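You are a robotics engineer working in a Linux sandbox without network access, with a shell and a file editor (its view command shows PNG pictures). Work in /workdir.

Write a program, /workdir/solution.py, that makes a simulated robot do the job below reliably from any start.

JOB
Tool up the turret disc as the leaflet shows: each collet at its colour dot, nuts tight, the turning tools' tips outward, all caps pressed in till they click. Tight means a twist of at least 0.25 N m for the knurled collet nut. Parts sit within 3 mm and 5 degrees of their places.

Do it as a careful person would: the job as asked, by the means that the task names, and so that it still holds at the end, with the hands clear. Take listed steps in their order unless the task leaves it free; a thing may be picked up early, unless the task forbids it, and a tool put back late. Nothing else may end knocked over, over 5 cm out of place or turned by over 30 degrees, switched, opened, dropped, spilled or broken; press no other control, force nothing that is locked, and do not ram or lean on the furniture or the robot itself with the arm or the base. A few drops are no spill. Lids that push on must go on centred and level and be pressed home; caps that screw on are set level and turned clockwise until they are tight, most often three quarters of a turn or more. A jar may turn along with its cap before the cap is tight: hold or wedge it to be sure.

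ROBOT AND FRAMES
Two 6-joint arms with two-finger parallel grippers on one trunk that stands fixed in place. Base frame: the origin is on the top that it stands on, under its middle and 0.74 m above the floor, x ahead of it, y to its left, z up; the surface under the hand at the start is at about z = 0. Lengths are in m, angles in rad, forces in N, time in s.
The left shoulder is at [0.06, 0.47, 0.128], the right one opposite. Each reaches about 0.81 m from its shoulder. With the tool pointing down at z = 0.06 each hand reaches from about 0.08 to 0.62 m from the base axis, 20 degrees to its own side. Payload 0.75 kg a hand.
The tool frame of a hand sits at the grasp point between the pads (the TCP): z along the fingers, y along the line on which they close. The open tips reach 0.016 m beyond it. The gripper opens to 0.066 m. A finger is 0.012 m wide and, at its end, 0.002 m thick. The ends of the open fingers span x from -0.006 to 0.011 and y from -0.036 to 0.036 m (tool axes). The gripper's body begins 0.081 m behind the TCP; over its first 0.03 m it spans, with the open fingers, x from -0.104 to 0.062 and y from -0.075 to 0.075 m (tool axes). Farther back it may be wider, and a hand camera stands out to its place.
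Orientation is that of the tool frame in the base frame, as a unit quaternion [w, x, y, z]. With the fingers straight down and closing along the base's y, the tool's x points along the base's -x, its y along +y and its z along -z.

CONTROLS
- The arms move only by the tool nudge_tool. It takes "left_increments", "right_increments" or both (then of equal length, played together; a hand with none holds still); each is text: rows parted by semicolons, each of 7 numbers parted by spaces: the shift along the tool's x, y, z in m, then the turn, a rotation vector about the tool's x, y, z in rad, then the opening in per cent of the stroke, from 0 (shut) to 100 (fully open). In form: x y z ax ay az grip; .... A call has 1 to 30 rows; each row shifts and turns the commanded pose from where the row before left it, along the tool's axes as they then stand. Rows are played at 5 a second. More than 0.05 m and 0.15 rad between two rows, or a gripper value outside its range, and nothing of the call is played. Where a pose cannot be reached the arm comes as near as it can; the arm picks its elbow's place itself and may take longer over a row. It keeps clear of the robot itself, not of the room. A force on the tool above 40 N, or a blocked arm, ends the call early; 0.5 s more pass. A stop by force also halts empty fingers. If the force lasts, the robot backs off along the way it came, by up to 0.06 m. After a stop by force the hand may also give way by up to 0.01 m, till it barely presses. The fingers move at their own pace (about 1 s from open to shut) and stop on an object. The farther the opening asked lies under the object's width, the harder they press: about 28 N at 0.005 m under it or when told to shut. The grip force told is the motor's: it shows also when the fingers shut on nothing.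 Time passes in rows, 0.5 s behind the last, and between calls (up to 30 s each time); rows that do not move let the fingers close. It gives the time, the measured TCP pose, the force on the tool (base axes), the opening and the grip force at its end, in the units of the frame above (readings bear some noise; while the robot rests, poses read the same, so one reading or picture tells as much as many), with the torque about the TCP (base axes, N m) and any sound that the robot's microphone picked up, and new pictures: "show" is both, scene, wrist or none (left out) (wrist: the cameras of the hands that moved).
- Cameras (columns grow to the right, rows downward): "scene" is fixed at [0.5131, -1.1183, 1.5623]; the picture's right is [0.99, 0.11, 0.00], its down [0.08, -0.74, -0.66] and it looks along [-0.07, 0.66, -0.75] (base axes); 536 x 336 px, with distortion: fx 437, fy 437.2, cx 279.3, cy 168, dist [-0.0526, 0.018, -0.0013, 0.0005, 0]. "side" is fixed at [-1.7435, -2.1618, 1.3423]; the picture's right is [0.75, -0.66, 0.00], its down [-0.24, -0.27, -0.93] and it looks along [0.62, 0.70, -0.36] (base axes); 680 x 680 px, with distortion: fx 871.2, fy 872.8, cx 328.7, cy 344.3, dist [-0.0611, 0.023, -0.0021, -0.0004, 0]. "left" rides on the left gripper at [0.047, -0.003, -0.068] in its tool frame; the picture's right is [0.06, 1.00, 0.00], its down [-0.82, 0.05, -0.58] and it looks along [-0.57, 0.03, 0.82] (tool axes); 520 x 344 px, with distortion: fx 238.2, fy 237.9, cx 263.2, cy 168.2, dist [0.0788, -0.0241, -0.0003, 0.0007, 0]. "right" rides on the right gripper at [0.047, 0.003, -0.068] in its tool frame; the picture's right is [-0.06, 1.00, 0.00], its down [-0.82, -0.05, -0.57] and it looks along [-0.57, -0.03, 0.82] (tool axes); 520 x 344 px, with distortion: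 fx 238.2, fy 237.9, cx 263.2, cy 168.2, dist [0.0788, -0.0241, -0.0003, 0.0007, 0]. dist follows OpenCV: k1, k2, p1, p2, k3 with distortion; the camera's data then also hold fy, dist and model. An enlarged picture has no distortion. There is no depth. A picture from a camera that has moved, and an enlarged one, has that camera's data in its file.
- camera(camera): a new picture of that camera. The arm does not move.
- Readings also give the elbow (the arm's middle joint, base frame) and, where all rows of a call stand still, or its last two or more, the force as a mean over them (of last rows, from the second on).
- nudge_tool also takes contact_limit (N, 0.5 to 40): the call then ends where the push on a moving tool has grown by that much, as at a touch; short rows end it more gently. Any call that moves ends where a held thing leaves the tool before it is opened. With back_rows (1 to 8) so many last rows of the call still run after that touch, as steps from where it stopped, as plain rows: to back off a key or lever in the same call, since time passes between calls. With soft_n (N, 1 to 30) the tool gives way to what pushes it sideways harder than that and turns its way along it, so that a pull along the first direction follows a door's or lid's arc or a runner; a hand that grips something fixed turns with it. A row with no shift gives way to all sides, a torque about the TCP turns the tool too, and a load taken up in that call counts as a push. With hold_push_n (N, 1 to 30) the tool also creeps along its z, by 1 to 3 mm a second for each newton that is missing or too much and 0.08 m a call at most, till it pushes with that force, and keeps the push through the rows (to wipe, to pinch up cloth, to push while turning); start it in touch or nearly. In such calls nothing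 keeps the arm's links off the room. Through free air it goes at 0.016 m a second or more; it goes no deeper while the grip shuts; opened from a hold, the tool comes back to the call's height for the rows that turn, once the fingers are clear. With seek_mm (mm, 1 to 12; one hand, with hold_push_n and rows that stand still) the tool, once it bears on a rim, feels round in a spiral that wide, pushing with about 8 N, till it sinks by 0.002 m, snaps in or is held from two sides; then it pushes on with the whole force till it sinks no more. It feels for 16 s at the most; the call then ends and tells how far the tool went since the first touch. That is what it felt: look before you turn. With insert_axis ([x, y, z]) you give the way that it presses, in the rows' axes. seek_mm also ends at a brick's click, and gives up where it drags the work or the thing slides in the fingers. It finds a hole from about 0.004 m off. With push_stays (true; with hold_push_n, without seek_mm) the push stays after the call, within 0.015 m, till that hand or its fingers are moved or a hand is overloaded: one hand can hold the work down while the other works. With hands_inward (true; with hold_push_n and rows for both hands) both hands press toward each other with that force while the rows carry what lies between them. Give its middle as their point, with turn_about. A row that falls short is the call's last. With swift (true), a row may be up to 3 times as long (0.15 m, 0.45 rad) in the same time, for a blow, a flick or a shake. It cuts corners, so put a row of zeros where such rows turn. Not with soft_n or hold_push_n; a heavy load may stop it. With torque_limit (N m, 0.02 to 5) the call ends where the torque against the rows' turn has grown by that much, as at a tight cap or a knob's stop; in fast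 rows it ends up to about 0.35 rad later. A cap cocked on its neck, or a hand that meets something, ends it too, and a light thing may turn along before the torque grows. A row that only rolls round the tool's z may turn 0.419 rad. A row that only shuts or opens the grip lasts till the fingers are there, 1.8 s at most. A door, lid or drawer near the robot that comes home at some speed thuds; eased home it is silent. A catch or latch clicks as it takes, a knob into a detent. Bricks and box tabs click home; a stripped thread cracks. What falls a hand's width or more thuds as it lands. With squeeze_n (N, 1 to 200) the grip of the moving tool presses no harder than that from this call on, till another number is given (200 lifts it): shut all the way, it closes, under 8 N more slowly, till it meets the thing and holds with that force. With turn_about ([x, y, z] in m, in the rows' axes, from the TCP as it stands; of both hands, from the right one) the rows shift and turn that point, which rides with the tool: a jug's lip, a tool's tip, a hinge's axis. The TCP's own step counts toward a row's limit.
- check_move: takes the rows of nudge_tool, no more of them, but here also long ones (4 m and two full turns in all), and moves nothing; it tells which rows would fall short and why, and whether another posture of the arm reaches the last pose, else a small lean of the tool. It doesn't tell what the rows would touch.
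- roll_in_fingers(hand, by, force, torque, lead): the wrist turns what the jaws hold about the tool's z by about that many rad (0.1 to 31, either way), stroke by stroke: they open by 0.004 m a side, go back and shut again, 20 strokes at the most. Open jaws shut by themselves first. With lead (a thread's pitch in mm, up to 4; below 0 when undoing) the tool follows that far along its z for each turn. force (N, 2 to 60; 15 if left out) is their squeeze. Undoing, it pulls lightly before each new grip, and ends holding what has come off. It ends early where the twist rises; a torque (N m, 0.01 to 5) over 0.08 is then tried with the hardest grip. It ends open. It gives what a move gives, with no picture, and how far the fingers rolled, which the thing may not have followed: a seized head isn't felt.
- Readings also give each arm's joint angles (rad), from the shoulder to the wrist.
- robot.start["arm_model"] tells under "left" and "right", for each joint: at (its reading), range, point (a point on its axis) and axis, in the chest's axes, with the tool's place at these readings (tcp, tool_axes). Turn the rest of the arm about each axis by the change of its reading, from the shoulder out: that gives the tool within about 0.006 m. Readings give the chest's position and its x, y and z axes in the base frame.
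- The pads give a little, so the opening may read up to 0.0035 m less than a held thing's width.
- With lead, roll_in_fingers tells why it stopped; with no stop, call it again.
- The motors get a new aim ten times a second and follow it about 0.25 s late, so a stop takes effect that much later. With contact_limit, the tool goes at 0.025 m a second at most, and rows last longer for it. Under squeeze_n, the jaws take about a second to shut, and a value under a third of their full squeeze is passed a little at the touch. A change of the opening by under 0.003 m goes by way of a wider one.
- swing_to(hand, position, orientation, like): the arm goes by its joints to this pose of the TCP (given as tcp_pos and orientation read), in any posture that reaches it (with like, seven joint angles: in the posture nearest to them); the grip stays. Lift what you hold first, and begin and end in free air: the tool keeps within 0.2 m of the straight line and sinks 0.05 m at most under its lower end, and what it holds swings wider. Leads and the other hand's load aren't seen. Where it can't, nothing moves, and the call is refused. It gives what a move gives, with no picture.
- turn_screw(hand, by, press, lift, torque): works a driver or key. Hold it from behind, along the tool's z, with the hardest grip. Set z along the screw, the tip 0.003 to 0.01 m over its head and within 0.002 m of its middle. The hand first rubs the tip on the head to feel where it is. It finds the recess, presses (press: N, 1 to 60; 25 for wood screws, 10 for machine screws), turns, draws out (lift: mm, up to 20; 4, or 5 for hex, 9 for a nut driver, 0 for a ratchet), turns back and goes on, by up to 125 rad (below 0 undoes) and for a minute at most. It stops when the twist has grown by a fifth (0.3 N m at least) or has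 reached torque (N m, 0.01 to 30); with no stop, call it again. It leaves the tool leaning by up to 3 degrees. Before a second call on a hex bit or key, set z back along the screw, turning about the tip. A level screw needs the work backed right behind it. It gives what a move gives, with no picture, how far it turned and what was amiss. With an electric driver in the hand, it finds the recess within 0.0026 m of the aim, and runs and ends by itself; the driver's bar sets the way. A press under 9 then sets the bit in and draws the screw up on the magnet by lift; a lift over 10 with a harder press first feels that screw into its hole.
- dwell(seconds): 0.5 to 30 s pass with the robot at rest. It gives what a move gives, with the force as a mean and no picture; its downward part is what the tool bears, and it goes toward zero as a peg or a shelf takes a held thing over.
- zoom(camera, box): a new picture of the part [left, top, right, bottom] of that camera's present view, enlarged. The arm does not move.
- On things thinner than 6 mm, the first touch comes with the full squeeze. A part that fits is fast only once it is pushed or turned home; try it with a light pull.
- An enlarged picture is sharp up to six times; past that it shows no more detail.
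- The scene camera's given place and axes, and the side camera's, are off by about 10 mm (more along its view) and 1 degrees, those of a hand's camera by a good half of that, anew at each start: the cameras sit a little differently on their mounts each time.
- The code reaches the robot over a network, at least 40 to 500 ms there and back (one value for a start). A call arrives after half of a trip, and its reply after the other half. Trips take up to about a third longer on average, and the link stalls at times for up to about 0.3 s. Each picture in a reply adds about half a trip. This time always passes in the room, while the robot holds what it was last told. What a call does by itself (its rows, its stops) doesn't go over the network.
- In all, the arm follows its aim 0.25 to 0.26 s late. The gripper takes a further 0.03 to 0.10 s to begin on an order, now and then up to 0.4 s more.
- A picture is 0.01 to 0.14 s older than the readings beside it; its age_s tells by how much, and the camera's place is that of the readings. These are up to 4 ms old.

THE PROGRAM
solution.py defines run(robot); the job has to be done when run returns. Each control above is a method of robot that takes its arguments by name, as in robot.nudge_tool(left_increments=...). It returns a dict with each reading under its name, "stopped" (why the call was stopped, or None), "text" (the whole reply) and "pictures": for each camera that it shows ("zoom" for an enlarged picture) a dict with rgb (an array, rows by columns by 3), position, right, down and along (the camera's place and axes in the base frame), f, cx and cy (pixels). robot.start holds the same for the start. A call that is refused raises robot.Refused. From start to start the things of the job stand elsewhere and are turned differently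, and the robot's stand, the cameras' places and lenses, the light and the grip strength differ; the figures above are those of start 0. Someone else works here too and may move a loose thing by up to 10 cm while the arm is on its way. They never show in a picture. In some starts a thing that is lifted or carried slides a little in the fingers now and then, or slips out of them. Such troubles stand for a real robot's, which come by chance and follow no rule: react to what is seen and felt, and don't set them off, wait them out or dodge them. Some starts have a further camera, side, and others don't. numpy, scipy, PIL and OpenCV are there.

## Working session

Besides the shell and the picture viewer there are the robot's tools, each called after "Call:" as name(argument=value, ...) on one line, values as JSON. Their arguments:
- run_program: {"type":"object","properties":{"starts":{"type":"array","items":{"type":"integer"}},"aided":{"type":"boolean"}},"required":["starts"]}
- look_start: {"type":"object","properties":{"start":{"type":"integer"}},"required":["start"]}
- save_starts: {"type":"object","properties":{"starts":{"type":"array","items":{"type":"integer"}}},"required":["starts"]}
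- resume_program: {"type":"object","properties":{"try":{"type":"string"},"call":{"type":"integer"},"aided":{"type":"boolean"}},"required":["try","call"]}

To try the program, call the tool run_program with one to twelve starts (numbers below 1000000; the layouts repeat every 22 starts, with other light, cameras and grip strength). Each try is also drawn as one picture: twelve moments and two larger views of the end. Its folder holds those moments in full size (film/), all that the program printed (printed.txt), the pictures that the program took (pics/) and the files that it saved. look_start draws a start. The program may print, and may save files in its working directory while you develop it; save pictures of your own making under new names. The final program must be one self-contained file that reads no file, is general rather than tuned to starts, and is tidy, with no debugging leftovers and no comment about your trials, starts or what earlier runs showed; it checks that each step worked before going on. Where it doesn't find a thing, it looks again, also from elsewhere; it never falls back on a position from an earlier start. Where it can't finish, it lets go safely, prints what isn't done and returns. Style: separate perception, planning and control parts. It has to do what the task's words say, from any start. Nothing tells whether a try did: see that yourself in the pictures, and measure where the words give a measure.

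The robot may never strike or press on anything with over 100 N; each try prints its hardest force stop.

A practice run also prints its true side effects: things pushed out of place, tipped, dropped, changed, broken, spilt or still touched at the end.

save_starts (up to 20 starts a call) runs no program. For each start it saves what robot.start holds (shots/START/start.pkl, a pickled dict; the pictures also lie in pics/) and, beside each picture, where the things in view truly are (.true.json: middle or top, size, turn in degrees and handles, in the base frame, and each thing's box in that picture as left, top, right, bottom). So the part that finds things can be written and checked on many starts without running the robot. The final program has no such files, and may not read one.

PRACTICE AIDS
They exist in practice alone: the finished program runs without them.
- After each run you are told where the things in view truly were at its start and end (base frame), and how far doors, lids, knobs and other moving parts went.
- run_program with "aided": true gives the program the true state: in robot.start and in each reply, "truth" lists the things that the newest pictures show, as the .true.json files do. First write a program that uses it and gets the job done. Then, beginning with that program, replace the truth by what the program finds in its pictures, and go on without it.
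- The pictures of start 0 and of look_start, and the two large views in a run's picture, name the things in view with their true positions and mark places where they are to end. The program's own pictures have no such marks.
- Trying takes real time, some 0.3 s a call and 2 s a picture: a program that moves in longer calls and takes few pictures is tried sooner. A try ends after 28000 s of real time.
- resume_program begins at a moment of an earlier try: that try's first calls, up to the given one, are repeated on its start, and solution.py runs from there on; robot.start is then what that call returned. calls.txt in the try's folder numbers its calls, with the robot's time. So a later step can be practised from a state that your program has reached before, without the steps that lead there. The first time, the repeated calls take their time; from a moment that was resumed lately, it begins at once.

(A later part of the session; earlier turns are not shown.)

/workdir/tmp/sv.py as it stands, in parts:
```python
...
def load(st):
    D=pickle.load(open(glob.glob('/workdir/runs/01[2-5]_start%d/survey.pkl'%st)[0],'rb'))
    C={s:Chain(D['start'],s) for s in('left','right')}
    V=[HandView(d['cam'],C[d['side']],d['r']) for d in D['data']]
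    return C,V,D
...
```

```bash
cd /workdir; cat runs/033_start134/dev.txt | cut -c1-260 | grep -v " pre \| seat disc"
```

```text
[107] missing [] 216.4
[107] pick orange cap [442.6 336.2  47.4] up 1.0 l p0 h12 w52 c0.0 o66
[115]  grabbed gap 50.7 [ 0.3 -0.2 -0.2 -0.4  0.9 -0.1]
[119] insert the orange cap in the middle l p0 h13 w52 c0.0 o66
[121]  held 0.56/152 [ 1.2  0.2 -0.1] [ 0.4 -0.5  0. ]
[127]  lower True (0.3, 0) -1.4,1.9,18 0.5,-0.5,12 0.4,-0.9,10 0.8,-0.9,6 0.5,-0.1,2
[128]     snap 
[133] pick blue cap [278.1 578.   11.8] up 1.0 l p0 h14 w32 c0.0 o48
[141]  grabbed gap 30.3 [-0.2 -1.4  0.4  0.8  0.8 -0.1]
[144] insert the blue cap at station 3 l p0 h13 w32 c0.2 o48
[146]  held 0.68/84 [ 0.9 -0.5  0.7] [-0.2  0.1 -0. ]
[152]  lower False (0.3, 0) 0.2,-1.5,19 0.3,-0.6,15 -0.7,0.3,12 0.1,1.3,12 0.6,1.4,11(10N)
[156]  held 0.70/82 [ 0.3 -0.2 -0.2] [-0.1 -0.  -0. ]
[163]  lower False (0.3, 0) -1.9,-1.6,16 -0.8,0.3,13 1.2,0.3,12 1.4,0.7,11(6N) 1.2,0.8,10(5N) 1.2,0.7,10(12N)
[167]  held 0.69/83 [-0.4  0.   0. ] [-0.1  0.1 -0. ]
[175]  lower True (0.3, 0) -0.6,-1.0,23 -0.0,-0.3,19 0.1,-0.2,14 0.2,-0.2,12(4N) 0.6,0.2,8 0.6,0.6,4 1.0,0.5,2(4N)
[176]     snap 
[182] pick blue cap [224.9 311.5  12.2] up 1.0 l p0 h14 w32 c0.0 o48
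[189]  grabbed gap 30.3 [ 0.3 -0.8  0.   0.3  0.  -0.4]
[192] insert the blue cap at station 6 l p0 h14 w32 c0.1 o48
[194]  held 0.65/84 [-1.3 -0.   0.8] [ 0.2  0.6 -0. ]
[202]  lower True (0.3, 0) 0.8,1.3,26 0.6,0.5,21 0.0,-0.3,16 0.0,-0.3,13(4N) 0.7,0.2,8 0.7,0.4,4 0.5,0.2,1
[204]     snap 
[210] pick blue cap [218.9 236.5  17.3] up 0.0 l p100 h5 w18 c2.0 o26
[218]  grabbed gap 18.5 [ 0.8  1.1  0.5 -0.3  0.4  0.6]
[221] set down [309.3 754.7   7.9] up 0.5 l p100 h6 w18 c0.4 o34
[223]  held 0.74/109 [0.8 0.3 2.7] [ 0.1  0.2 -1.1]
[235] pick blue cap [298.8 761.3  13.4] up 0.5 l p9 h14 w32 c0.9 o48
[242]  grabbed gap 30.7 [ 0.5  0.6 -0.  -0.2 -0.4  0. ]
[246] insert the blue cap at station 8 l p9 h14 w32 c0.2 o48
[248]  held 0.59/88 [-0.6  0.4  1.1] [ 0.4 -1.5  0.1]
[261]  lower False (0.3, 0) 1.2,2.5,28 3.2,0.6,25 1.1,-0.6,20(4N) 0.8,-0.7,18 0.3,-0.8,17 0.3,-0.7,17 -0.5,-0.4,16 -0.7,0.6,15 -1.0,0.5,14 -0.9,0.5,12 0.4,0.4,10 0.5,0.4,9(10N)
[265]  held 0.65/87 [-0.1  0.3  0.4] [ 0.4 -0.6  0.1]
[274]  lower True (0.3, 0) 0.7,-0.8,27 0.8,0.0,22 1.3,0.2,17(4N) -0.0,0.2,15 -0.1,0.4,13 0.4,0.2,10 -0.0,0.4,6 -0.2,0.3,1
[276]     snap 
[282] pick collet holder [571.9 536.4  36.7] up 1.0 l p-9 h39 w46 c0.0 o62
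[289]  grabbed gap 45.9 [-1.3  0.1  0.5  0.2  0.4 -0.1]
[294] insert the collet holder at station 4 l p-9 h39 w46 c0.1 o62
[296]  held 0.59/211 [ 0.4  0.  -0.3] [-0.6  0.1 -0.2]
[302]  lower False (0.3, 0) -1.1,-0.3,34 -0.2,0.0,34 2.0,0.0,33 2.5,-0.1,31 2.9,-0.1,31(9N)
[306]  held 0.56/213 [-0.1  0.   0.1] [-0.5  0.5 -0.2]
[308]  lower False (0.3, 0) -1.8,0.7,34
[311]  held 0.55/213 [ 0.2  0.3 -0. ] [-0.5  0.  -0.1]
[325]  lower True (0.3, 0) 1.4,-0.5,48 -0.6,-0.5,39 -0.7,-0.5,39 -0.7,-0.5,39 -0.5,-0.3,40 0.7,-0.3,42 3.4,-0.2,42 0.0,-0.4,33 0.1,-0.3,30 0.9,-0.1,29 1.1,-0.3,26 1.3,-0.4,21 1.4,-0.3,15
[331]  done 0.61/220 h-0.2 [ 0.  -0.8] tilt 0.4
[331] pick collet holder [546.3 375.2  36.6] up 1.0 l p0 h37 w46 c0.0 o62
[338]  grabbed gap 45.9 [-0.8  0.1  0.3  0.5  0.2  0.3]
[343] insert the collet holder at station 2 l p0 h37 w46 c0.1 o62
[346]  held 0.52/212 [ 0.4 -0.7  7.2] [-0.1 -0.8  0. ]
[346] insert the collet holder at station 2 l p1 h44 w46 c0.0 o62
[348]  held 0.49/209 [-0.8  0.  -0.4] [-0.1 -0.2  0.2]
[360]  lower True (0.3, 0) 1.2,-1.1,46 -0.0,-0.3,38 0.8,0.0,35 0.2,0.5,33 -0.0,0.2,31 0.6,-0.6,29 0.5,-0.4,25 0.6,-0.5,19 0.5,-0.4,11 0.9,-0.5,2 1.0,-0.6,0(4N)
[366]  done 0.58/226 h0.3 [-0.3 -0. ] tilt 0.5
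[366] pick collet holder [208.3 188.2  36.4] up 1.0 l p0 h37 w46 c0.0 o62
[374]  grabbed gap 45.9 [ 1.5 -0.1  0.1  0.6 -0.3  0.5]
[378] insert the collet holder at station 7 l p0 h37 w46 c0.0 o62
[379]      stopped in row 7 (left hand): the held thing left the tool; the comman
[379] TROUBLE the collet holder slipped from the left hand
[410] pick collet holder [270.6 323.2  23. ] up 0.4 l p25 h40 w46 c0.7 o62
[418]  grabbed gap 45.9 [ 1.3 -0.1 -0.1 -0.3  0.   0.8]
[422] insert the collet holder at station 7 l p25 h41 w46 c0.4 o62
[424]  held 0.60/148 [1.2 0.2 0.2] [ 0.2  1.2 -0.7]
[440]  lower True (0.3, 0) 0.6,-1.5,41 -0.5,-1.1,36 -0.6,-1.2,36 -0.5,-1.1,36 -0.3,-0.9,36 0.8,0.3,37 2.0,1.8,36 2.7,2.2,35 -0.0,-0.3,31 -0.1,0.6,30 -1.1,0.8,27 -0.9,0.7,23 -0.6,0.9,15 -0.5,0.9,7 -0.4,0.6,-0
[445]  done 0.79/194 h-0.2 [ 0.2 -0.4] tilt 1.9
[445] pick turning holder [107.6 249.9  37.5] up 1.0 l p0 h37 w46 c0.0 o62
[453]  grabbed gap 45.9 [-0.   0.2  0.4  0.1 -0.5  0.6]
[456] insert the turning holder at station 5 l p0 h37 w46 c0.1 o62
[458]  held 0.49/162 [-1.5  0.   2.6] [ 0.1  0.2 -0.1]
[467]  lower True (0.3, 0) 1.2,1.3,42 1.3,0.0,30 1.2,0.1,28 1.3,-0.0,23 1.0,0.1,16 1.0,0.2,10 1.2,0.1,4 1.3,-0.1,1
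[474]  done 0.51/183 h0.7 [ 0.3 -0.2] tilt 0.2
[474] pick turning holder [243.4 436.1  22.3] up -0.0 l p-70 h36 w46 c0.1 o62
[481]  grabbed gap 45.9 [-1.   0.5 -0.3  0.1 -0.3  0. ]
[485] set down [360. 760.   0.] up 1.0 l p-70 h37 w46 c1.9 o62
[488]  held 0.39/96 [ 1.7 -0.2  0.8] [-0.1 -0.   0.4]
[502] pick turning holder [357.2 760.3  37. ] up 1.0 l p0 h54 w32 c0.0 o48
[511]  grabbed gap 31.8 [ 0.3  0.4  0.9  0.   0.1 -0.2]
[515] insert the turning holder at station 1 l p0 h53 w32 c0.0 o48
[518]  held 0.37/162 [ 0.5 -0.  11. ] [-0.2  0.9  0.3]
[518] insert the turning holder at station 1 l p0 h64 w32 c0.0 o48
[520]  held 0.54/163 [ 0.1 -0.3 -1.3] [ 0.2 -1.1  0.1]
[537]  lower True (0.3, 0) 0.4,0.5,48 0.5,-0.1,45 1.0,0.1,41 0.8,-0.1,39 0.0,-0.3,38 -0.1,-0.3,37 0.4,0.2,37 1.8,1.2,36 -0.0,0.3,33 0.8,0.5,31 0.5,-0.3,27 1.0,-0.4,19 0.8,-0.4,11 0.7,-0.6,2 0.8,-0.7,1(8N) 1.1,-0.1,1(10N)
[543]  done 0.65/193 h0.0 [-1.   0.1] tilt 0.6
[543] pick red collet [ 409.3 -115.3   37.9] up 1.0 r p25 h28 w25 c0.2 o41
[555]  grabbed gap 23.7 [-0.5  0.5  0.5 -0.  -0.   0.4]
[559] insert the red collet at station 2 r p24 h27 w25 c1.5 o41
[561]  held 0.92/90 [ 0.7 -0.7  0.7] [-0.3  0.4 -0.2]
[563]  seat collet holder 0.84/38 [-0.3 -0.6 -0. ]
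[574]  lower True (0.3, 0) 3.2,-2.1,35 0.4,1.2,32 -0.5,0.9,32 0.3,0.0,31 0.3,-0.3,27 0.4,-0.6,26 1.1,-0.6,21 1.9,-0.4,16 1.5,-0.5,11 0.9,-1.1,6 -0.4,-0.2,1(8N)
[580]  done 0.32/152 h-0.4 [0.1 0. ] tilt 0.7
[580] pick yellow collet [ 433.6 -186.4   36.8] up 1.0 r p50 h29 w25 c0.5 o41
[588]  grabbed gap 23.7 [ 0.3  0.3  0.5  0.1  0.3 -0.3]
[592] insert the yellow collet at station 4 r p50 h29 w25 c2.1 o41
[596]  held 0.76/129 [-0.2 -0.7  0.8] [-0.   2.6 -0. ]
[598]  seat collet holder 0.64/135 [-0.1 -0.5 -0.4]
[603]  lower False (0.3, 0) 1.5,0.7,37 0.7,1.2,32 0.2,0.6,32 -1.6,-0.0,29 -1.0,1.1,26
[608]  held 0.76/130 [ 0.6 -0.6 -0.1] [0.  0.2 0. ]
[610]  seat collet holder 0.63/140 [ 0.1 -0.2 -0.6]
[628]  lower False (0.3, 0) 1.4,-1.2,32 0.4,-0.6,28 -0.5,-0.3,29 0.0,0.3,28 -0.1,0.4,27 -0.1,0.6,27 -0.1,0.8,27 0.5,0.4,26 0.1,-0.3,27 -0.5,-0.7,27 0.4,-1.1,23 -0.0,-2.2,23 -0.5,-2.6,22 -0.9,-2.8,21 -1.3,-2.3,19 -2.2,-1.3,11(5N) -2.5,-0.5,4(6N) -2.8,-0.3,2(9N)
[635]  held 0.72/137 [-0.6 -0.7 -0.4] [-0.1 -3.6 -0.2]
[637]  seat collet holder 0.63/132 [ 0.3 -0.1  0.1]
[649]  lower True (0.3, 0) 0.5,-0.4,36 -0.1,-1.7,35 -0.1,-1.2,33 0.4,-0.9,28 -0.2,-1.3,29 0.8,-1.2,26 0.3,-1.6,26 0.7,-1.6,23 0.2,-1.4,19 -0.0,-1.6,11 -1.2,-0.6,4 -1.6,-0.4,1(7N)
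[655]  done 0.65/161 h1.6 [ 0.8 -0.7] tilt 0.4
[655] pick green collet [ 457.1 -257.8   37.8] up 1.0 r p-4 h17 w25 c0.0 o41
[666]  grabbed gap 24.1 [-0.3  0.1  0.9 -0.1  0.6  0.3]
[670] set down [100.  80.   0.] up 1.0 r p-4 h16 w25 c0.0 o41
[672]  held 0.76/111 [-0.7 -0.2  0.9] [ 0.2 -0.2 -0. ]
[682] pick green collet [99.8 79.1 17.5] up 1.0 l p0 h27 w25 c0.0 o41
[689]  grabbed gap 23.7 [ 0.3 -0.7  0.2  0.1  0.5  0. ]
[693] insert the green collet at station 7 l p0 h26 w25 c0.1 o41
[696]  held 0.51/135 [-0.3  0.5 -0.6] [-0.1 -0.  -0. ]
[698]  seat collet holder 0.53/217 [ 1.  -0.  -0.7]
[708]  lower True (0.3, 0) 0.8,0.2,36 1.3,0.3,31 -0.4,0.1,28 0.7,0.3,27 1.4,0.3,26 -0.7,-0.1,21 -0.6,-0.4,19 0.1,-0.3,13 0.4,-0.6,5 0.1,-0.6,-0(10N)
[714]  done 0.67/169 h-0.2 [0.3 0.2] tilt 0.4
[714] pick spot drill [465.3 -74.3  37.4] up 1.0 r p29 h46 w8 c0.4 o24
[729]  grabbed gap 6.7 [-0.3 -0.4  0.1 -1.2 -0.3 -0.6]
[733] insert the spot drill at station 2 r p29 h46 w8 c1.1 o24
[735]  held 0.52/6 [0.3 0.1 0.1] [ 0.  -0.3  0. ]
[737]  seat red collet 0.33/28 [-1.   0.4  0.1]
[746]  lower False (0.3, 0) 1.0,-0.4,47 1.4,-1.8,44 0.5,-0.8,44 -0.3,-0.9,42 0.3,-0.7,39 0.6,-0.7,36 -0.9,-1.0,36(8N) -2.2,-1.3,35(11N) -2.6,-1.7,35(12N)
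[750]  held 0.56/6 [ 0. -0.  2.] [-0.  0. -0.]
[752]  seat red collet 0.78/15 [-0.7 -1.   0. ]
[763]  lower False (0.3, 0) 3.7,-0.8,43 0.2,-0.3,42 0.2,-0.6,37 -0.4,-1.0,36 -0.6,-0.8,34 -0.9,-1.0,34(6N) -1.5,-1.3,34(7N) -2.1,0.0,30 -2.2,-0.1,25(4N) -2.5,-0.2,19(4N) -2.8,-0.3,11(4N)
[769]  held 0.55/6 [ 0.1  0.1 -2. ] [ 0.  -0.1  0. ]
[771]  seat red collet 0.39/25 [-0.9  0.1  0.2]
[787]  lower True (0.3, 0) -0.7,-1.8,53 1.8,-0.8,41 1.5,0.5,41 1.5,0.4,41 -0.5,0.0,41 -0.7,0.0,41 -0.8,0.0,41 -0.3,0.3,39 0.5,0.3,36 -0.5,0.8,34 -0.5,0.8,30 -1.0,1.0,25 -0.9,0.8,18 -1.3,0.8,12(5N) -1.1,0.8,4(5N) -1.8,0.6,1(9N)
[793]  done 0.76/44 h-0.6 [-0.2 -0.5] tilt 0.5
[793] pick twist drill [ 480.4 -120.    42.2] up 1.0 r p50 h50 w10 c0.6 o26
[800]  grabbed gap 8.5 [ 0.9 -1.8 -0.7 -0.8 -0.2 -1. ]
[805] insert the twist drill at station 4 r p49 h51 w10 c2.0 o26
[809]  held 0.73/31 [ 0.4 -0.5  1.2] [ 0.  -0.1  0. ]
[811]  seat yellow collet 0.69/53 [ 0.6 -0.4 -0.1]
[821]  lower True (0.3, 0) 1.1,-1.8,40 0.3,0.4,33 -0.3,0.6,32 0.4,0.1,27 0.3,-0.0,22 0.2,-0.1,20 0.4,-0.0,15 0.0,0.2,12 -0.6,0.2,6 -0.8,0.3,0(5N)
[826]  done 0.44/70 h35.6 [ 0.4 -0.1] tilt 0.8
[832]  done 0.27/111 h0.8 [0.3 0.5] tilt 0.7
[832] TROUBLE the twist drill is not in its seat
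[870] TROUBLE no hand can get at the twist drill
[1101] TROUBLE no hand can get at the twist drill
[1113] TROUBLE no hand can get at the twist drill
```

```bash
cd /workdir && ls -la --time-style=full-iso runs/033_start134 | head -20; ls runs | tail -3; ls -la --time-style=full-iso solution.py; ls -la --time-style=full-iso runs/033_start134/pics | sed -n '4,6p;$p'; ls runs/033_start134/pics | wc -l; free -m; df -h /workdir | tail -1; tail -5 runs/033_start134/calls.txt | cut -c1-150
```

```text
total 26728
drwxr-xr-x  4 agent agent    4096 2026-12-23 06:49:54.120042705 +0000 .
drwxr-xr-x 74 agent agent    4096 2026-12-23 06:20:19.719967864 +0000 ..
-rw-r--r--  1 agent agent   31225 1970-01-01 00:00:00.000000000 +0000 calls.txt
-rw-r--r--  1 agent agent   11478 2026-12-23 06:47:29.843370255 +0000 dev.txt
drwxr-xr-x  2 agent agent    4096 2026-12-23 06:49:53.864042695 +0000 film
-rw-r--r--  1 agent agent 1294633 1970-01-01 00:00:00.000000000 +0000 film.png
-rw-r--r--  1 agent agent 6776232 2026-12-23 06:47:29.880036622 +0000 log.pkl
-rw-r--r--  1 agent agent  211639 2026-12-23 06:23:47.875976644 +0000 n0110_pre.png
-rw-r--r--  1 agent agent  210462 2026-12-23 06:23:59.771977146 +0000 n0121_held.png
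-rw-r--r--  1 agent agent  235494 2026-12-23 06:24:00.507977177 +0000 n0122_seat.png
-rw-r--r--  1 agent agent  195674 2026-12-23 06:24:13.589920717 +0000 n0135_pre.png
-rw-r--r--  1 agent agent  205953 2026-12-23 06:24:25.143978216 +0000 n0146_held.png
-rw-r--r--  1 agent agent  227324 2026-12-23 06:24:25.803978244 +0000 n0147_seat.png
-rw-r--r--  1 agent agent  206738 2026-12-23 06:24:32.109145283 +0000 n0156_held.png
-rw-r--r--  1 agent agent  226900 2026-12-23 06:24:32.727978536 +0000 n0157_seat.png
-rw-r--r--  1 agent agent  206636 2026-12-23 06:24:39.351978815 +0000 n0167_held.png
-rw-r--r--  1 agent agent  223549 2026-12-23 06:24:39.888754158 +0000 n0168_seat.png
-rw-r--r--  1 agent agent  195548 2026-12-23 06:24:51.687979335 +0000 n0184_pre.png
-rw-r--r--  1 agent agent  203869 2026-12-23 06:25:01.919979767 +0000 n0194_held.png
032_start134
033_start134
033_start136
-rw-r--r-- 1 agent agent 140500 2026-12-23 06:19:59.975422168 +0000 solution.py
-rw-r--r-- 1 agent agent    276 1970-01-01 00:00:00.000000000 +0000 000_left.json
-rw-r--r-- 1 agent agent 245158 1970-01-01 00:00:00.000000000 +0000 000_left.png
-rw-r--r-- 1 agent agent    279 1970-01-01 00:00:00.000000000 +0000 000_right.json
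-rw-r--r-- 1 agent agent 222771 1970-01-01 00:00:00.000000000 +0000 999_right.png
896
               total        used        free      shared  buff/cache   available
Mem:            3984         299        3737          13         143        3685
Swap:              0           0           0
/dev/vda        252G  4.7G   77G   6% /
1406 2348.4 s zoom
1407 2348.6 s zoom
1408 2348.8 s zoom
1409 2353.5 s nudge_tool
1410 2353.6 s zoom
```

```bash
cd /workdir && ls -la --time-style=full-iso runs/033_start136 | awk '{print $5,$6,$7,$9}' | sort -k2,3 | (head -8; echo ...; tail -12); tail -12 runs/033_start136/dev.txt | cut -c1-220; ls runs/033_start136/pics 2>/dev/null | tail -3; ps aux | head -20
```

```text
   
4096 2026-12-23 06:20:19.719967864 ..
140500 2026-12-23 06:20:19.729509948 solution.py
250499 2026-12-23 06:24:09.039977537 n0113_pre.png
249490 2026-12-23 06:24:21.987978083 n0124_held.png
273173 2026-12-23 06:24:22.875978120 n0125_seat.png
242688 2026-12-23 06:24:39.315978814 n0144_pre.png
249650 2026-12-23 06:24:50.047979266 n0159_held.png
...
251093 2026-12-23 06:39:21.092485683 n0970_seat.png
251370 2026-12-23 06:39:44.396016988 n0997_held.png
275266 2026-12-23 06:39:45.328017028 n0998_seat.png
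250778 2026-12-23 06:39:45.912017052 n0999_seat.png
250093 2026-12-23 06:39:56.964017518 n1012_held.png
279870 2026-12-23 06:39:57.888632242 n1013_seat.png
251992 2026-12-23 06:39:58.516017584 n1014_seat.png
252117 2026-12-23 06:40:15.284018291 n1037_done.png
20480 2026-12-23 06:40:23.932149610 pics
4096 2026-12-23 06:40:24.040018660 .
265647 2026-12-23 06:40:24.044624900 n1041_done.png
69632 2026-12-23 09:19:20.880420908 .link
[878]  done 0.61/179 h4.9 [0.6 0.4] tilt 0.4
[880]  done 0.48/167 h7.2 [ 0.7 -0. ] tilt 0.3
[889]   stroke 150 tz 0.04 [ 7.7 -8.3 -1.7] gap 40.9 [316.8 205.6 120.3] 1233
[895]   stroke 150 tz 0.11 [ 4.9 -5.7  1.9] gap 40.9 [316.1 205.2 123. ] 1257
[901]   stroke 150 tz 0.07 [ 6.6 -7.   1.6] gap 40.9 [315.1 204.8 121.3] 1282
[907]   stroke 150 tz 0.07 [ 4.6 -6.4  3.7] gap 40.3 [314.8 204.4 121. ] 1310
[913]   stroke 150 tz 0.09 [ 3.4 -3.2  0.8] gap 40.0 [314.5 204.5 119.9] 1335
[918]      stopped in row 14 (left hand): the torque grew by the amount asked; th
[918]   stroke -59 tz -0.01 [-3.4  3.6  0.3] gap 40.0 [320.2 206.  119.2] 1354
[918] first stop 15 stopped in row 14 (left hand): the torque grew by the amount asked; the commanded pose is now the measured one
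[919] rest -0.01
[925]  done 0.83/157 h0.5 [0.4 0.4] tilt 0.2
985_zoom.png
999_zoom.json
999_zoom.png
USER       PID %CPU %MEM    VSZ   RSS TTY      STAT START   TIME COMMAND
root         1  0.3  0.3  67268 14252 ?        S<Ll Dec22   2:05 /process_api --firecracker-init --addr 0.0.0.0:2024 --max-ws-buffer-size 32768 --block-local-connections --log-vsock-port 5002 --control-vsock-port 5001 --listen-vsock-port 2024 --tcp-readiness-only --auth-required
root         2  0.0  0.0      0     0 ?        S    Dec22   0:00 [kthreadd]
root         3  0.0  0.0      0     0 ?        S    Dec22   0:00 [pool_workqueue_release]
root         4  0.0  0.0      0     0 ?        I<   Dec22   0:00 [kworker/R-rcu_gp]
root         5  0.0  0.0      0     0 ?        I<   Dec22   0:00 [kworker/R-sync_wq]
root         6  0.0  0.0      0     0 ?        I<   Dec22   0:00 [kworker/R-kvfree_rcu_reclaim]
root         7  0.0  0.0      0     0 ?        I<   Dec22   0:00 [kworker/R-slub_flushwq]
root         8  0.0  0.0      0     0 ?        I<   Dec22   0:00 [kworker/R-netns]
root        10  0.0  0.0      0     0 ?        I<   Dec22   0:00 [kworker/0:0H-kblockd]
root        13  0.0  0.0      0     0 ?        I<   Dec22   0:00 [kworker/R-mm_percpu_wq]
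root        14  0.0  0.0      0     0 ?        S    Dec22   0:00 [ksoftirqd/0]
root        15  0.0  0.0      0     0 ?        I    Dec22   0:06 [rcu_preempt]
root        16  0.0  0.0      0     0 ?        S    Dec22   0:00 [rcu_exp_par_gp_kthread_worker/0]
root        17  0.0  0.0      0     0 ?        S    Dec22   0:00 [rcu_exp_gp_kthread_worker]
root        18  0.0  0.0      0     0 ?        S    Dec22   0:00 [migration/0]
root        19  0.0  0.0      0     0 ?        I<   Dec22   0:00 [kworker/R-vmap_drain]
root        20  0.0  0.0      0     0 ?        I<   Dec22   0:00 [kworker/R-vmap_drain_helpers]
root        21  0.0  0.0      0     0 ?        S    Dec22   0:00 [cpuhp/0]
root        22  0.0  0.0      0     0 ?        S    Dec22   0:00 [cpuhp/1]
```

```bash
cd /workdir && ls -la --time-style=full-iso runs/033_start136/.link | sort -k6,7 | tail -8; ls runs/033_start136/.link | wc -l; ls -a runs/033_start136 | grep -v "^n[01]"; ls runs/033_start136/pics | sort -n | tail -4; cat runs/033_start136/dev.txt | cut -c1-240 | grep -v " pre \| seat disc\|grabbed" | sed -n '30,200p'; dmesg 2>/dev/null | tail -5
```

```text
-rw-r--r-- 1 agent agent   211 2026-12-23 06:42:57.491911434 +0000 call1102
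-rw-r--r-- 1 agent agent   211 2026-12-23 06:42:58.615436768 +0000 call1103
-rw-r--r-- 1 agent agent   211 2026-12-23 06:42:59.791465229 +0000 call1104
-rw-r--r-- 1 agent agent   211 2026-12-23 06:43:00.911625590 +0000 call1105
-rw-r--r-- 1 agent agent   211 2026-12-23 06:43:02.077080274 +0000 call1106
-rw-r--r-- 1 agent agent   149 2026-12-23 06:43:03.244483799 +0000 call1107
-rw-r--r-- 1 agent agent     4 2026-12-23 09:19:20.880420908 +0000 end
drwxr-xr-x 2 agent agent 69632 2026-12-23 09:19:20.880420908 +0000 .
2218
.
..
.link
dev.txt
log.pkl
pics
printed.txt
solution.py
1096_zoom.json
1096_zoom.png
1100_zoom.json
1100_zoom.png
[285]  lower True (-1.1, 0) 0.0,-1.0,23 -0.0,-0.8,18(4N) -1.6,-0.4,16 -1.6,0.0,14 -1.4,-0.0,12(5N) -0.5,0.0,9 -0.8,0.3,6(5N) -0.6,0.1,1(7N)
[286]     snap 
[293] pick collet holder [177.9 229.7  36. ] up 1.0 l p-9 h39 w46 c0.0 o62
[306] insert the collet holder at station 4 l p-9 h38 w46 c0.1 o62
[308]  held 0.56/208 [ 0.1  0.1 -0.4] [ 0.3 -0.  -0.3]
[318]  lower False (0.3, 0) 1.7,2.3,48 1.0,1.5,42 1.2,-0.2,39 0.4,-0.7,37 0.2,-0.6,36 -0.4,-0.8,34 1.7,-0.6,33 1.9,-0.2,30 1.5,0.3,30(10N)
[323]  held 0.54/208 [ 0.4  0.2 -0.3] [ 0.3  0.2 -0.2]
[332]  lower False (0.3, 0) 0.3,0.8,39 0.9,-0.4,34 1.0,-1.0,32 1.4,-0.7,30 1.0,-0.1,30 1.0,-0.2,30 1.1,-0.2,30(6N) 1.4,-0.3,30(9N)
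[338]  held 0.55/209 [0.1 0.3 0.3] [ 0.3  0.5 -0.3]
[358]  lower True (0.3, 0) 1.5,-0.6,47 0.1,-0.7,39 0.1,-0.8,39 -0.5,-0.6,38 -0.4,0.8,38 -0.2,0.9,38 -0.2,1.0,39 0.3,1.0,39 0.7,0.9,39 0.6,-0.0,39 2.4,-1.2,37 0.3,0.3,30 0.5,0.2,29 0.6,-0.1,25 0.8,-0.1,21 1.2,0.1,16 1.2,0.1,10 1.2,-0.2,4 1.3
[364]  done 0.60/228 h0.1 [ 0.2 -1. ] tilt 0.1
[364] pick collet holder [559.1 373.4  36.8] up 1.0 l p0 h37 w46 c0.0 o62
[376] insert the collet holder at station 2 l p0 h38 w46 c0.0 o62
[379]  held 0.39/191 [ 1.1 -0.7 -0. ] [-0.3  0.3  0. ]
[393]  lower True (0.3, 0) 0.2,-2.4,44 -0.7,-1.7,37 -0.7,-1.9,37 0.3,0.6,39 1.0,2.8,38 -0.3,-0.1,33 0.0,0.4,30 0.4,0.5,28 0.1,0.0,24 0.3,0.4,18 0.8,0.5,9 0.6,0.5,2 0.6,0.4,1(6N)
[399]  done 0.66/232 h0.5 [-0.5  0.5] tilt 0.4
[399] pick collet holder [210.  582.8  36.4] up 1.0 l p0 h37 w46 c0.0 o62
[411] insert the collet holder at station 7 l p0 h38 w46 c0.0 o62
[413]  held 0.52/188 [ 2.5  0.2 -0.3] [ 0.6  1.1 -0.3]
[427]  lower True (0.3, 0) -1.1,1.0,38 -0.1,1.9,37 -0.2,0.8,36 0.5,1.0,36 0.8,1.1,35 0.9,1.0,34 0.3,0.2,30 -0.5,1.6,29 -0.1,1.5,27 -0.0,1.4,21 -0.2,1.0,12 -0.0,0.9,5 0.5,0.8,0(8N)
[433]  done 0.69/232 h-0.7 [-0.2  0.4] tilt 0.1
[433] pick turning holder [420.1 549.8  36.9] up 1.0 l p0 h37 w46 c0.0 o62
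[444] insert the turning holder at station 5 l p0 h36 w46 c0.1 o62
[446]  held 0.55/144 [ 0.5 -0.2 -0.1] [-0.1  0.1  0.2]
[456]  lower True (0.3, 0) 0.0,-0.4,41 0.7,-0.6,28 0.6,-0.3,20 0.5,-0.2,16 0.6,-0.3,11 0.7,-0.4,5 0.8,-0.6,1 0.8,-0.7,1(5N) 1.0,-0.8,1(10N)
[462]  done 0.48/192 h0.3 [ 0.2 -0.3] tilt 0.5
[462] pick turning holder [477.3 181.1  37.1] up 1.0 l p0 h54 w32 c0.0 o48
[475] insert the turning holder at station 1 l p-1 h53 w32 c0.0 o48
[477]  held 0.52/149 [ 0.9 -0.2  0.2] [-0.5 -0.3 -0.3]
[488]  lower True (0.3, 0) -1.0,-1.3,46 1.1,-0.6,45 -0.2,0.1,40 0.3,0.2,36 0.1,0.1,32 0.6,-0.0,30 0.3,0.0,25 0.2,-0.0,16 0.3,-0.2,9 0.3,-0.1,1(5N)
[494]  done 0.64/193 h0.7 [-0.6 -0.1] tilt 0.4
[494] pick red collet [360.2 -78.4  35.2] up 1.0 r p-9 h27 w25 c0.0 o41
[506] insert the red collet at station 2 r p-9 h28 w25 c0.1 o41
[508]  held 0.55/120 [-0.2  0.1 -0.8] [-0.3  0.1  0.1]
[510]  seat collet holder 0.53/206 [ 0.  -0.   0.2]
[511]  lower False (0.3, 0) -1.9,2.3,25
[514]  held 0.59/119 [ 0.3 -0.1 -1. ] [-0.2  0.3  0.1]
[516]  seat collet holder 0.53/202 [0.1 0.  0.2]
[532]  lower True (0.3, 0) -0.8,-1.9,36 -0.2,-1.0,33 -0.8,-0.3,30 -0.8,0.1,30 -0.6,0.5,30 -0.4,0.5,30 -0.2,0.6,31 0.7,0.4,32 2.4,0.2,29 0.0,0.4,23 0.1,0.4,21 0.5,0.3,19 0.8,0.3,12 0.9,-0.5,8 0.4,-0.3,1(5N) 0.5,-0.3,1(10N)
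[539]  done 0.70/152 h0.4 [ 0.4 -0. ] tilt 0.4
[539] pick yellow collet [ 348.6 -152.7   35.2] up 1.0 r p25 h28 w25 c0.1 o41
[551] insert the yellow collet at station 4 r p25 h27 w25 c1.3 o41
[554]  held 0.82/96 [ 0.4 -0.6  0.3] [-0.2  1.4 -0.2]
[556]  seat collet holder 0.60/34 [ 0.6 -0.9  0. ]
[569]  lower True (0.3, 0) 0.9,1.5,37 0.4,1.0,34 0.4,0.6,31 0.8,-1.0,31 0.5,-1.3,30 0.3,-1.3,30 -0.1,-0.5,30 1.0,-0.0,24 -0.7,-0.1,22 -0.8,-0.4,18 0.5,-0.2,8 0.1,-0.2,2 -0.1,0.2,-0(6N)
[576]  done 0.77/154 h-0.6 [ 0.3 -0.7] tilt 0.6
[576] pick green collet [ 337.7 -227.3   35.1] up 1.0 l p-59 h22 w25 c2.6 o41
[581] pick green collet [ 344.4 -238.3   35.4] up 1.0 r p29 h16 w25 c0.9 o41
[585] TROUBLE the green collet is not where it was seen
[611] pick green collet [ 337.5 -226.7   36.1] up 1.0 l p-59 h22 w25 c2.5 o41
[615] pick green collet [ 341.9 -235.5   36.7] up 1.0 r p29 h16 w25 c0.7 o41
[620] pick green collet [ 336.8 -225.9   36.9] up 1.0 r p29 h20 w25 c0.3 o41
[631] set down [100. 180.   0.] up 1.0 r p29 h20 w25 c0.8 o41
[634]  held 0.76/92 [-1.3 -0.   2.1] [0.  0.2 0. ]
[652] pick green collet [100.1 186.7  17.5] up 1.0 l p0 h27 w25 c0.0 o41
[664] insert the green collet at station 7 l p0 h25 w25 c0.2 o41
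[666]  held 0.50/131 [-0.2  0.1 -0.4] [0.4 0.2 0. ]
[668]  seat collet holder 0.50/168 [ 0.4 -0.  -1.1]
[679]  lower True (0.3, 0) -0.9,-0.4,38 0.2,-0.8,34 -0.0,-0.9,30 0.0,-0.9,29 -0.1,-0.1,28 1.6,0.2,26 -0.4,0.1,21 0.2,0.5,18(4N) 0.9,0.2,10 0.4,0.4,3(4N) 0.5,0.4,1(13N)
[686]  done 0.66/173 h0.8 [0.2 0.3] tilt 1.3
[686] pick spot drill [429.1 -67.1  36.5] up 1.0 r p-14 h45 w8 c0.1 o24
[698] insert the spot drill at station 2 r p-15 h42 w8 c0.1 o24
[700]  held 0.85/49 [ 0.5 -0.2 -0.2] [-0.   0.6  0. ]
[702]  seat red collet 0.64/153 [0.3 0.2 0.6]
[716]  lower True (0.3, 0) 1.0,-0.9,53 0.2,0.6,49 0.3,0.7,46 0.6,0.8,45 1.0,0.9,43 0.1,1.1,40 -0.3,-0.0,39 0.6,-0.5,39 -0.1,-0.3,35 -0.4,-0.3,32 1.0,-0.3,30 0.9,-0.2,24 0.2,-0.1,15 0.5,-0.0,9
[722]  done 0.66/44 h0.8 [0.4 0.1] tilt 0.4
[722] pick twist drill [ 421.8 -114.7   41. ] up 1.0 r p29 h51 w10 c0.3 o26
[734] insert the twist drill at station 4 r p30 h51 w10 c1.1 o26
[737]  held 0.57/6 [0.1 0.  2.4] [ 0.  -0.3  0. ]
[739]  seat yellow collet 0.88/19 [ 0.8 -0.5 -0. ]
[751]  lower True (0.3, 0) -0.5,0.2,47 0.7,0.2,43 0.5,1.1,41 1.0,1.4,37 0.9,1.2,33 0.4,1.1,30 0.1,0.6,26 0.1,0.8,18 -0.2,1.1,14 -0.9,1.1,10 -0.7,0.8,4 -0.8,0.8,1
[757]  done 0.23/54 h0.2 [0.4 0. ] tilt 0.4
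[763]  done 0.38/108 h0.7 [0.4 0. ] tilt 0.3
[763] pick reamer [ 415.  -162.5   39.5] up 1.0 r p59 h61 w12 c0.8 o28
[776] insert the reamer at station 7 r p59 h62 w12 c3.8 o28
[780]  held 0.65/41 [ 0.5 -0.5  2.3] [0.  0.1 0.1]
[782]  seat green collet 0.48/82 [ 0.4 -0.6  0.1]
[783]  lower False (0.3, 0) -0.4,-2.8,34
[786]  held 0.74/40 [-0.7 -0.6  0.8] [ 0.  -0.5  0.1]
[788]  seat green collet 0.49/100 [ 0.5 -0.7  0.1]
[794]  lower False (0.3, 0) 2.0,-0.3,40 2.9,0.6,39 1.8,1.5,42 0.6,-0.1,45 -1.5,0.2,47 -1.9,1.3,49
[796]  held 0.70/41 [ 1.5 -0.8 -0.6] [0.  0.2 0.1]
[798]  seat green collet 0.52/91 [ 0.5 -0.6 -0.1]
[809]  lower False (0.3, 0) 2.0,-0.2,49 1.9,0.3,47 0.1,1.6,46 0.5,1.6,47 -0.5,-0.3,47 -0.9,-0.3,43 -0.3,-0.9,38 -0.4,-1.0,35 -0.3,-1.1,32 -0.3,-1.2,29 -0.1,-1.3,23
[813]  held 0.75/41 [-0.5 -0.3 -0. ] [0.  0.2 0. ]
[815]  seat green collet 0.67/102 [-0.2 -1.  -0.3]
[817]  lower False (1.5, 0) 5.1,-0.5,40 3.8,-1.3,35
[820]  held 0.77/41 [-1.2 -0.5  0.3] [ 0.  -0.3  0.1]
[822]  seat green collet 0.68/97 [-0.2 -1.  -0.4]
[834]  lower True (-1.1, 0) 0.2,-2.4,46 -0.6,-2.5,43 -2.5,1.6,43 -1.2,0.5,37 -1.2,0.5,34 -1.1,0.3,30 -1.2,-0.1,25 -1.0,-0.7,18 -1.3,-0.6,14 -1.8,0.3,7 -1.9,0.0,-1
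[840]  done 0.68/57 h-0.2 [-1.2  0. ] tilt 0.1
[840] pick nut [ 95.1 -82.5  15. ] up 1.0 l p-4 h5 w41 c0.1 o58
[854] insert the nut at station 7 l p-3 h4 w41 c0.2 o58
[857]  held 0.46/114 [-1.   0.1  0.4] [ 0.1 -0.1 -0. ]
[859]  seat collet holder 0.51/196 [ 0.8 -0.  -0.9]
[872]  lower True (0.3, 0) -1.4,-0.4,77 -0.8,-0.1,72 -0.6,-0.3,68 0.8,0.0,61 -0.5,0.1,52 0.4,-0.1,45 1.0,-0.2,37 1.1,-0.4,29 0.6,-0.4,24 -0.4,-0.0,19 0.1,-0.1,14 -0.3,-0.2,11 -0.7,-0.3,6(10N)
[878]  done 0.61/179 h4.9 [0.6 0.4] tilt 0.4
[880]  done 0.48/167 h7.2 [ 0.7 -0. ] tilt 0.3
[889]   stroke 150 tz 0.04 [ 7.7 -8.3 -1.7] gap 40.9 [316.8 205.6 120.3] 1233
[895]   stroke 150 tz 0.11 [ 4.9 -5.7  1.9] gap 40.9 [316.1 205.2 123. ] 1257
[901]   stroke 150 tz 0.07 [ 6.6 -7.   1.6] gap 40.9 [315.1 204.8 121.3] 1282
[907]   stroke 150 tz 0.07 [ 4.6 -6.4  3.7] gap 40.3 [314.8 204.4 121. ] 1310
[913]   stroke 150 tz 0.09 [ 3.4 -3.2  0.8] gap 40.0 [314.5 204.5 119.9] 1335
[918]      stopped in row 14 (left hand): the torque grew by the amount asked; th
[918]   stroke -59 tz -0.01 [-3.4  3.6  0.3] gap 40.0 [320.2 206.  119.2] 1354
[918] first stop 15 stopped in row 14 (left hand): the torque grew by the amount asked; the commanded pose is now the measured one
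[919] rest -0.01
[925]  done 0.83/157 h0.5 [0.4 0.4] tilt 0.2
```

```bash
cd /workdir/runs/033_start136 && cat printed.txt | tail; ls -la --time-style=full-iso .link | sort -k6,7 | tail -14; cd .link; for n in 1085 1095 1096 1097 1098 1099 1100 1101 1102 1103 1104 1105 1106 1107; do echo -n "$n: "; python -c "
import pickle,sys
try: print(str(pickle.load(open('call$n','rb')))[:260])
except Exception as e: print(open('call$n','rb').read()[:260])"; done; cat end
```

```text
the green collet at station 7: the green collet is not where it was seen
-rw-r--r-- 1 agent agent   211 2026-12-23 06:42:50.653191563 +0000 call1096
-rw-r--r-- 1 agent agent   211 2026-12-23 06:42:51.784204312 +0000 call1097
-rw-r--r-- 1 agent agent   211 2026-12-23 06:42:52.893089575 +0000 call1098
-rw-r--r-- 1 agent agent   211 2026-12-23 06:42:53.969337165 +0000 call1099
-rw-r--r-- 1 agent agent   211 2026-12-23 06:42:55.194486761 +0000 call1100
-rw-r--r-- 1 agent agent   211 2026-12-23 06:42:56.402435395 +0000 call1101
-rw-r--r-- 1 agent agent   211 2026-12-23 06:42:57.491911434 +0000 call1102
-rw-r--r-- 1 agent agent   211 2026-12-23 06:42:58.615436768 +0000 call1103
-rw-r--r-- 1 agent agent   211 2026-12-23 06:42:59.791465229 +0000 call1104
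-rw-r--r-- 1 agent agent   211 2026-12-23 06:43:00.911625590 +0000 call1105
-rw-r--r-- 1 agent agent   211 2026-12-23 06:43:02.077080274 +0000 call1106
-rw-r--r-- 1 agent agent   149 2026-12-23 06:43:03.244483799 +0000 call1107
-rw-r--r-- 1 agent agent     4 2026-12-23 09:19:20.880420908 +0000 end
drwxr-xr-x 2 agent agent 69632 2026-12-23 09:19:20.880420908 +0000 .
1085: b'{"name": "nudge_tool", "input": {"left_increments": "0.000000 0.000000 0.000000 0.000000 0.000000 0.000000 81.818182", "show": "none"}, "slept": 0.0}'
1095: b'{"name": "nudge_tool", "input": {"left_increments": "0.000000 0.000000 0.000000 0.000000 0.000000 0.050000 0.000000;0.000000 0.000000 0.000000 0.000000 0.000000 0.000000 0.000000", "show": "none"}, "slept": 0.0}'
1096: b'{"name": "nudge_tool", "input": {"left_increments": "0.000000 0.000000 0.000000 0.000000 0.000000 0.050000 0.000000;0.000000 0.000000 0.000000 0.000000 0.000000 0.000000 0.000000", "show": "none"}, "slept": 0.0}'
1097: b'{"name": "nudge_tool", "input": {"left_increments": "0.000000 0.000000 0.000000 0.000000 0.000000 0.050000 0.000000;0.000000 0.000000 0.000000 0.000000 0.000000 0.000000 0.000000", "show": "none"}, "slept": 0.0}'
1098: b'{"name": "nudge_tool", "input": {"left_increments": "0.000000 0.000000 0.000000 0.000000 0.000000 0.050000 0.000000;0.000000 0.000000 0.000000 0.000000 0.000000 0.000000 0.000000", "show": "none"}, "slept": 0.0}'
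1099: b'{"name": "nudge_tool", "input": {"left_increments": "0.000000 0.000000 0.000000 0.000000 0.000000 0.050000 0.000000;0.000000 0.000000 0.000000 0.000000 0.000000 0.000000 0.000000", "show": "none"}, "slept": 0.0}'
1100: b'{"name": "nudge_tool", "input": {"left_increments": "0.000000 0.000000 0.000000 0.000000 0.000000 0.050000 0.000000;0.000000 0.000000 0.000000 0.000000 0.000000 0.000000 0.000000", "show": "none"}, "slept": 0.0}'
1101: b'{"name": "nudge_tool", "input": {"left_increments": "0.000000 0.000000 0.000000 0.000000 0.000000 0.050000 0.000000;0.000000 0.000000 0.000000 0.000000 0.000000 0.000000 0.000000", "show": "none"}, "slept": 0.0}'
1102: b'{"name": "nudge_tool", "input": {"left_increments": "0.000000 0.000000 0.000000 0.000000 0.000000 0.050000 0.000000;0.000000 0.000000 0.000000 0.000000 0.000000 0.000000 0.000000", "show": "none"}, "slept": 0.0}'
1103: b'{"name": "nudge_tool", "input": {"left_increments": "0.000000 0.000000 0.000000 0.000000 0.000000 0.050000 0.000000;0.000000 0.000000 0.000000 0.000000 0.000000 0.000000 0.000000", "show": "none"}, "slept": 0.0}'
1104: b'{"name": "nudge_tool", "input": {"left_increments": "0.000000 0.000000 0.000000 0.000000 0.000000 0.050000 0.000000;0.000000 0.000000 0.000000 0.000000 0.000000 0.000000 0.000000", "show": "none"}, "slept": 0.0}'
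1105: b'{"name": "nudge_tool", "input": {"left_increments": "0.000000 0.000000 0.000000 0.000000 0.000000 0.050000 0.000000;0.000000 0.000000 0.000000 0.000000 0.000000 0.000000 0.000000", "show": "none"}, "slept": 0.0}'
1106: b'{"name": "nudge_tool", "input": {"left_increments": "0.000000 0.000000 0.000000 0.000000 0.000000 0.050000 0.000000;0.000000 0.000000 0.000000 0.000000 0.000000 0.000000 0.000000", "show": "none"}, "slept": 0.0}'
1107: b'{"name": "nudge_tool", "input": {"left_increments": "0.000000 0.000000 0.000000 0.000000 0.000000 0.000000 81.818182", "show": "none"}, "slept": 0.0}'
137
```

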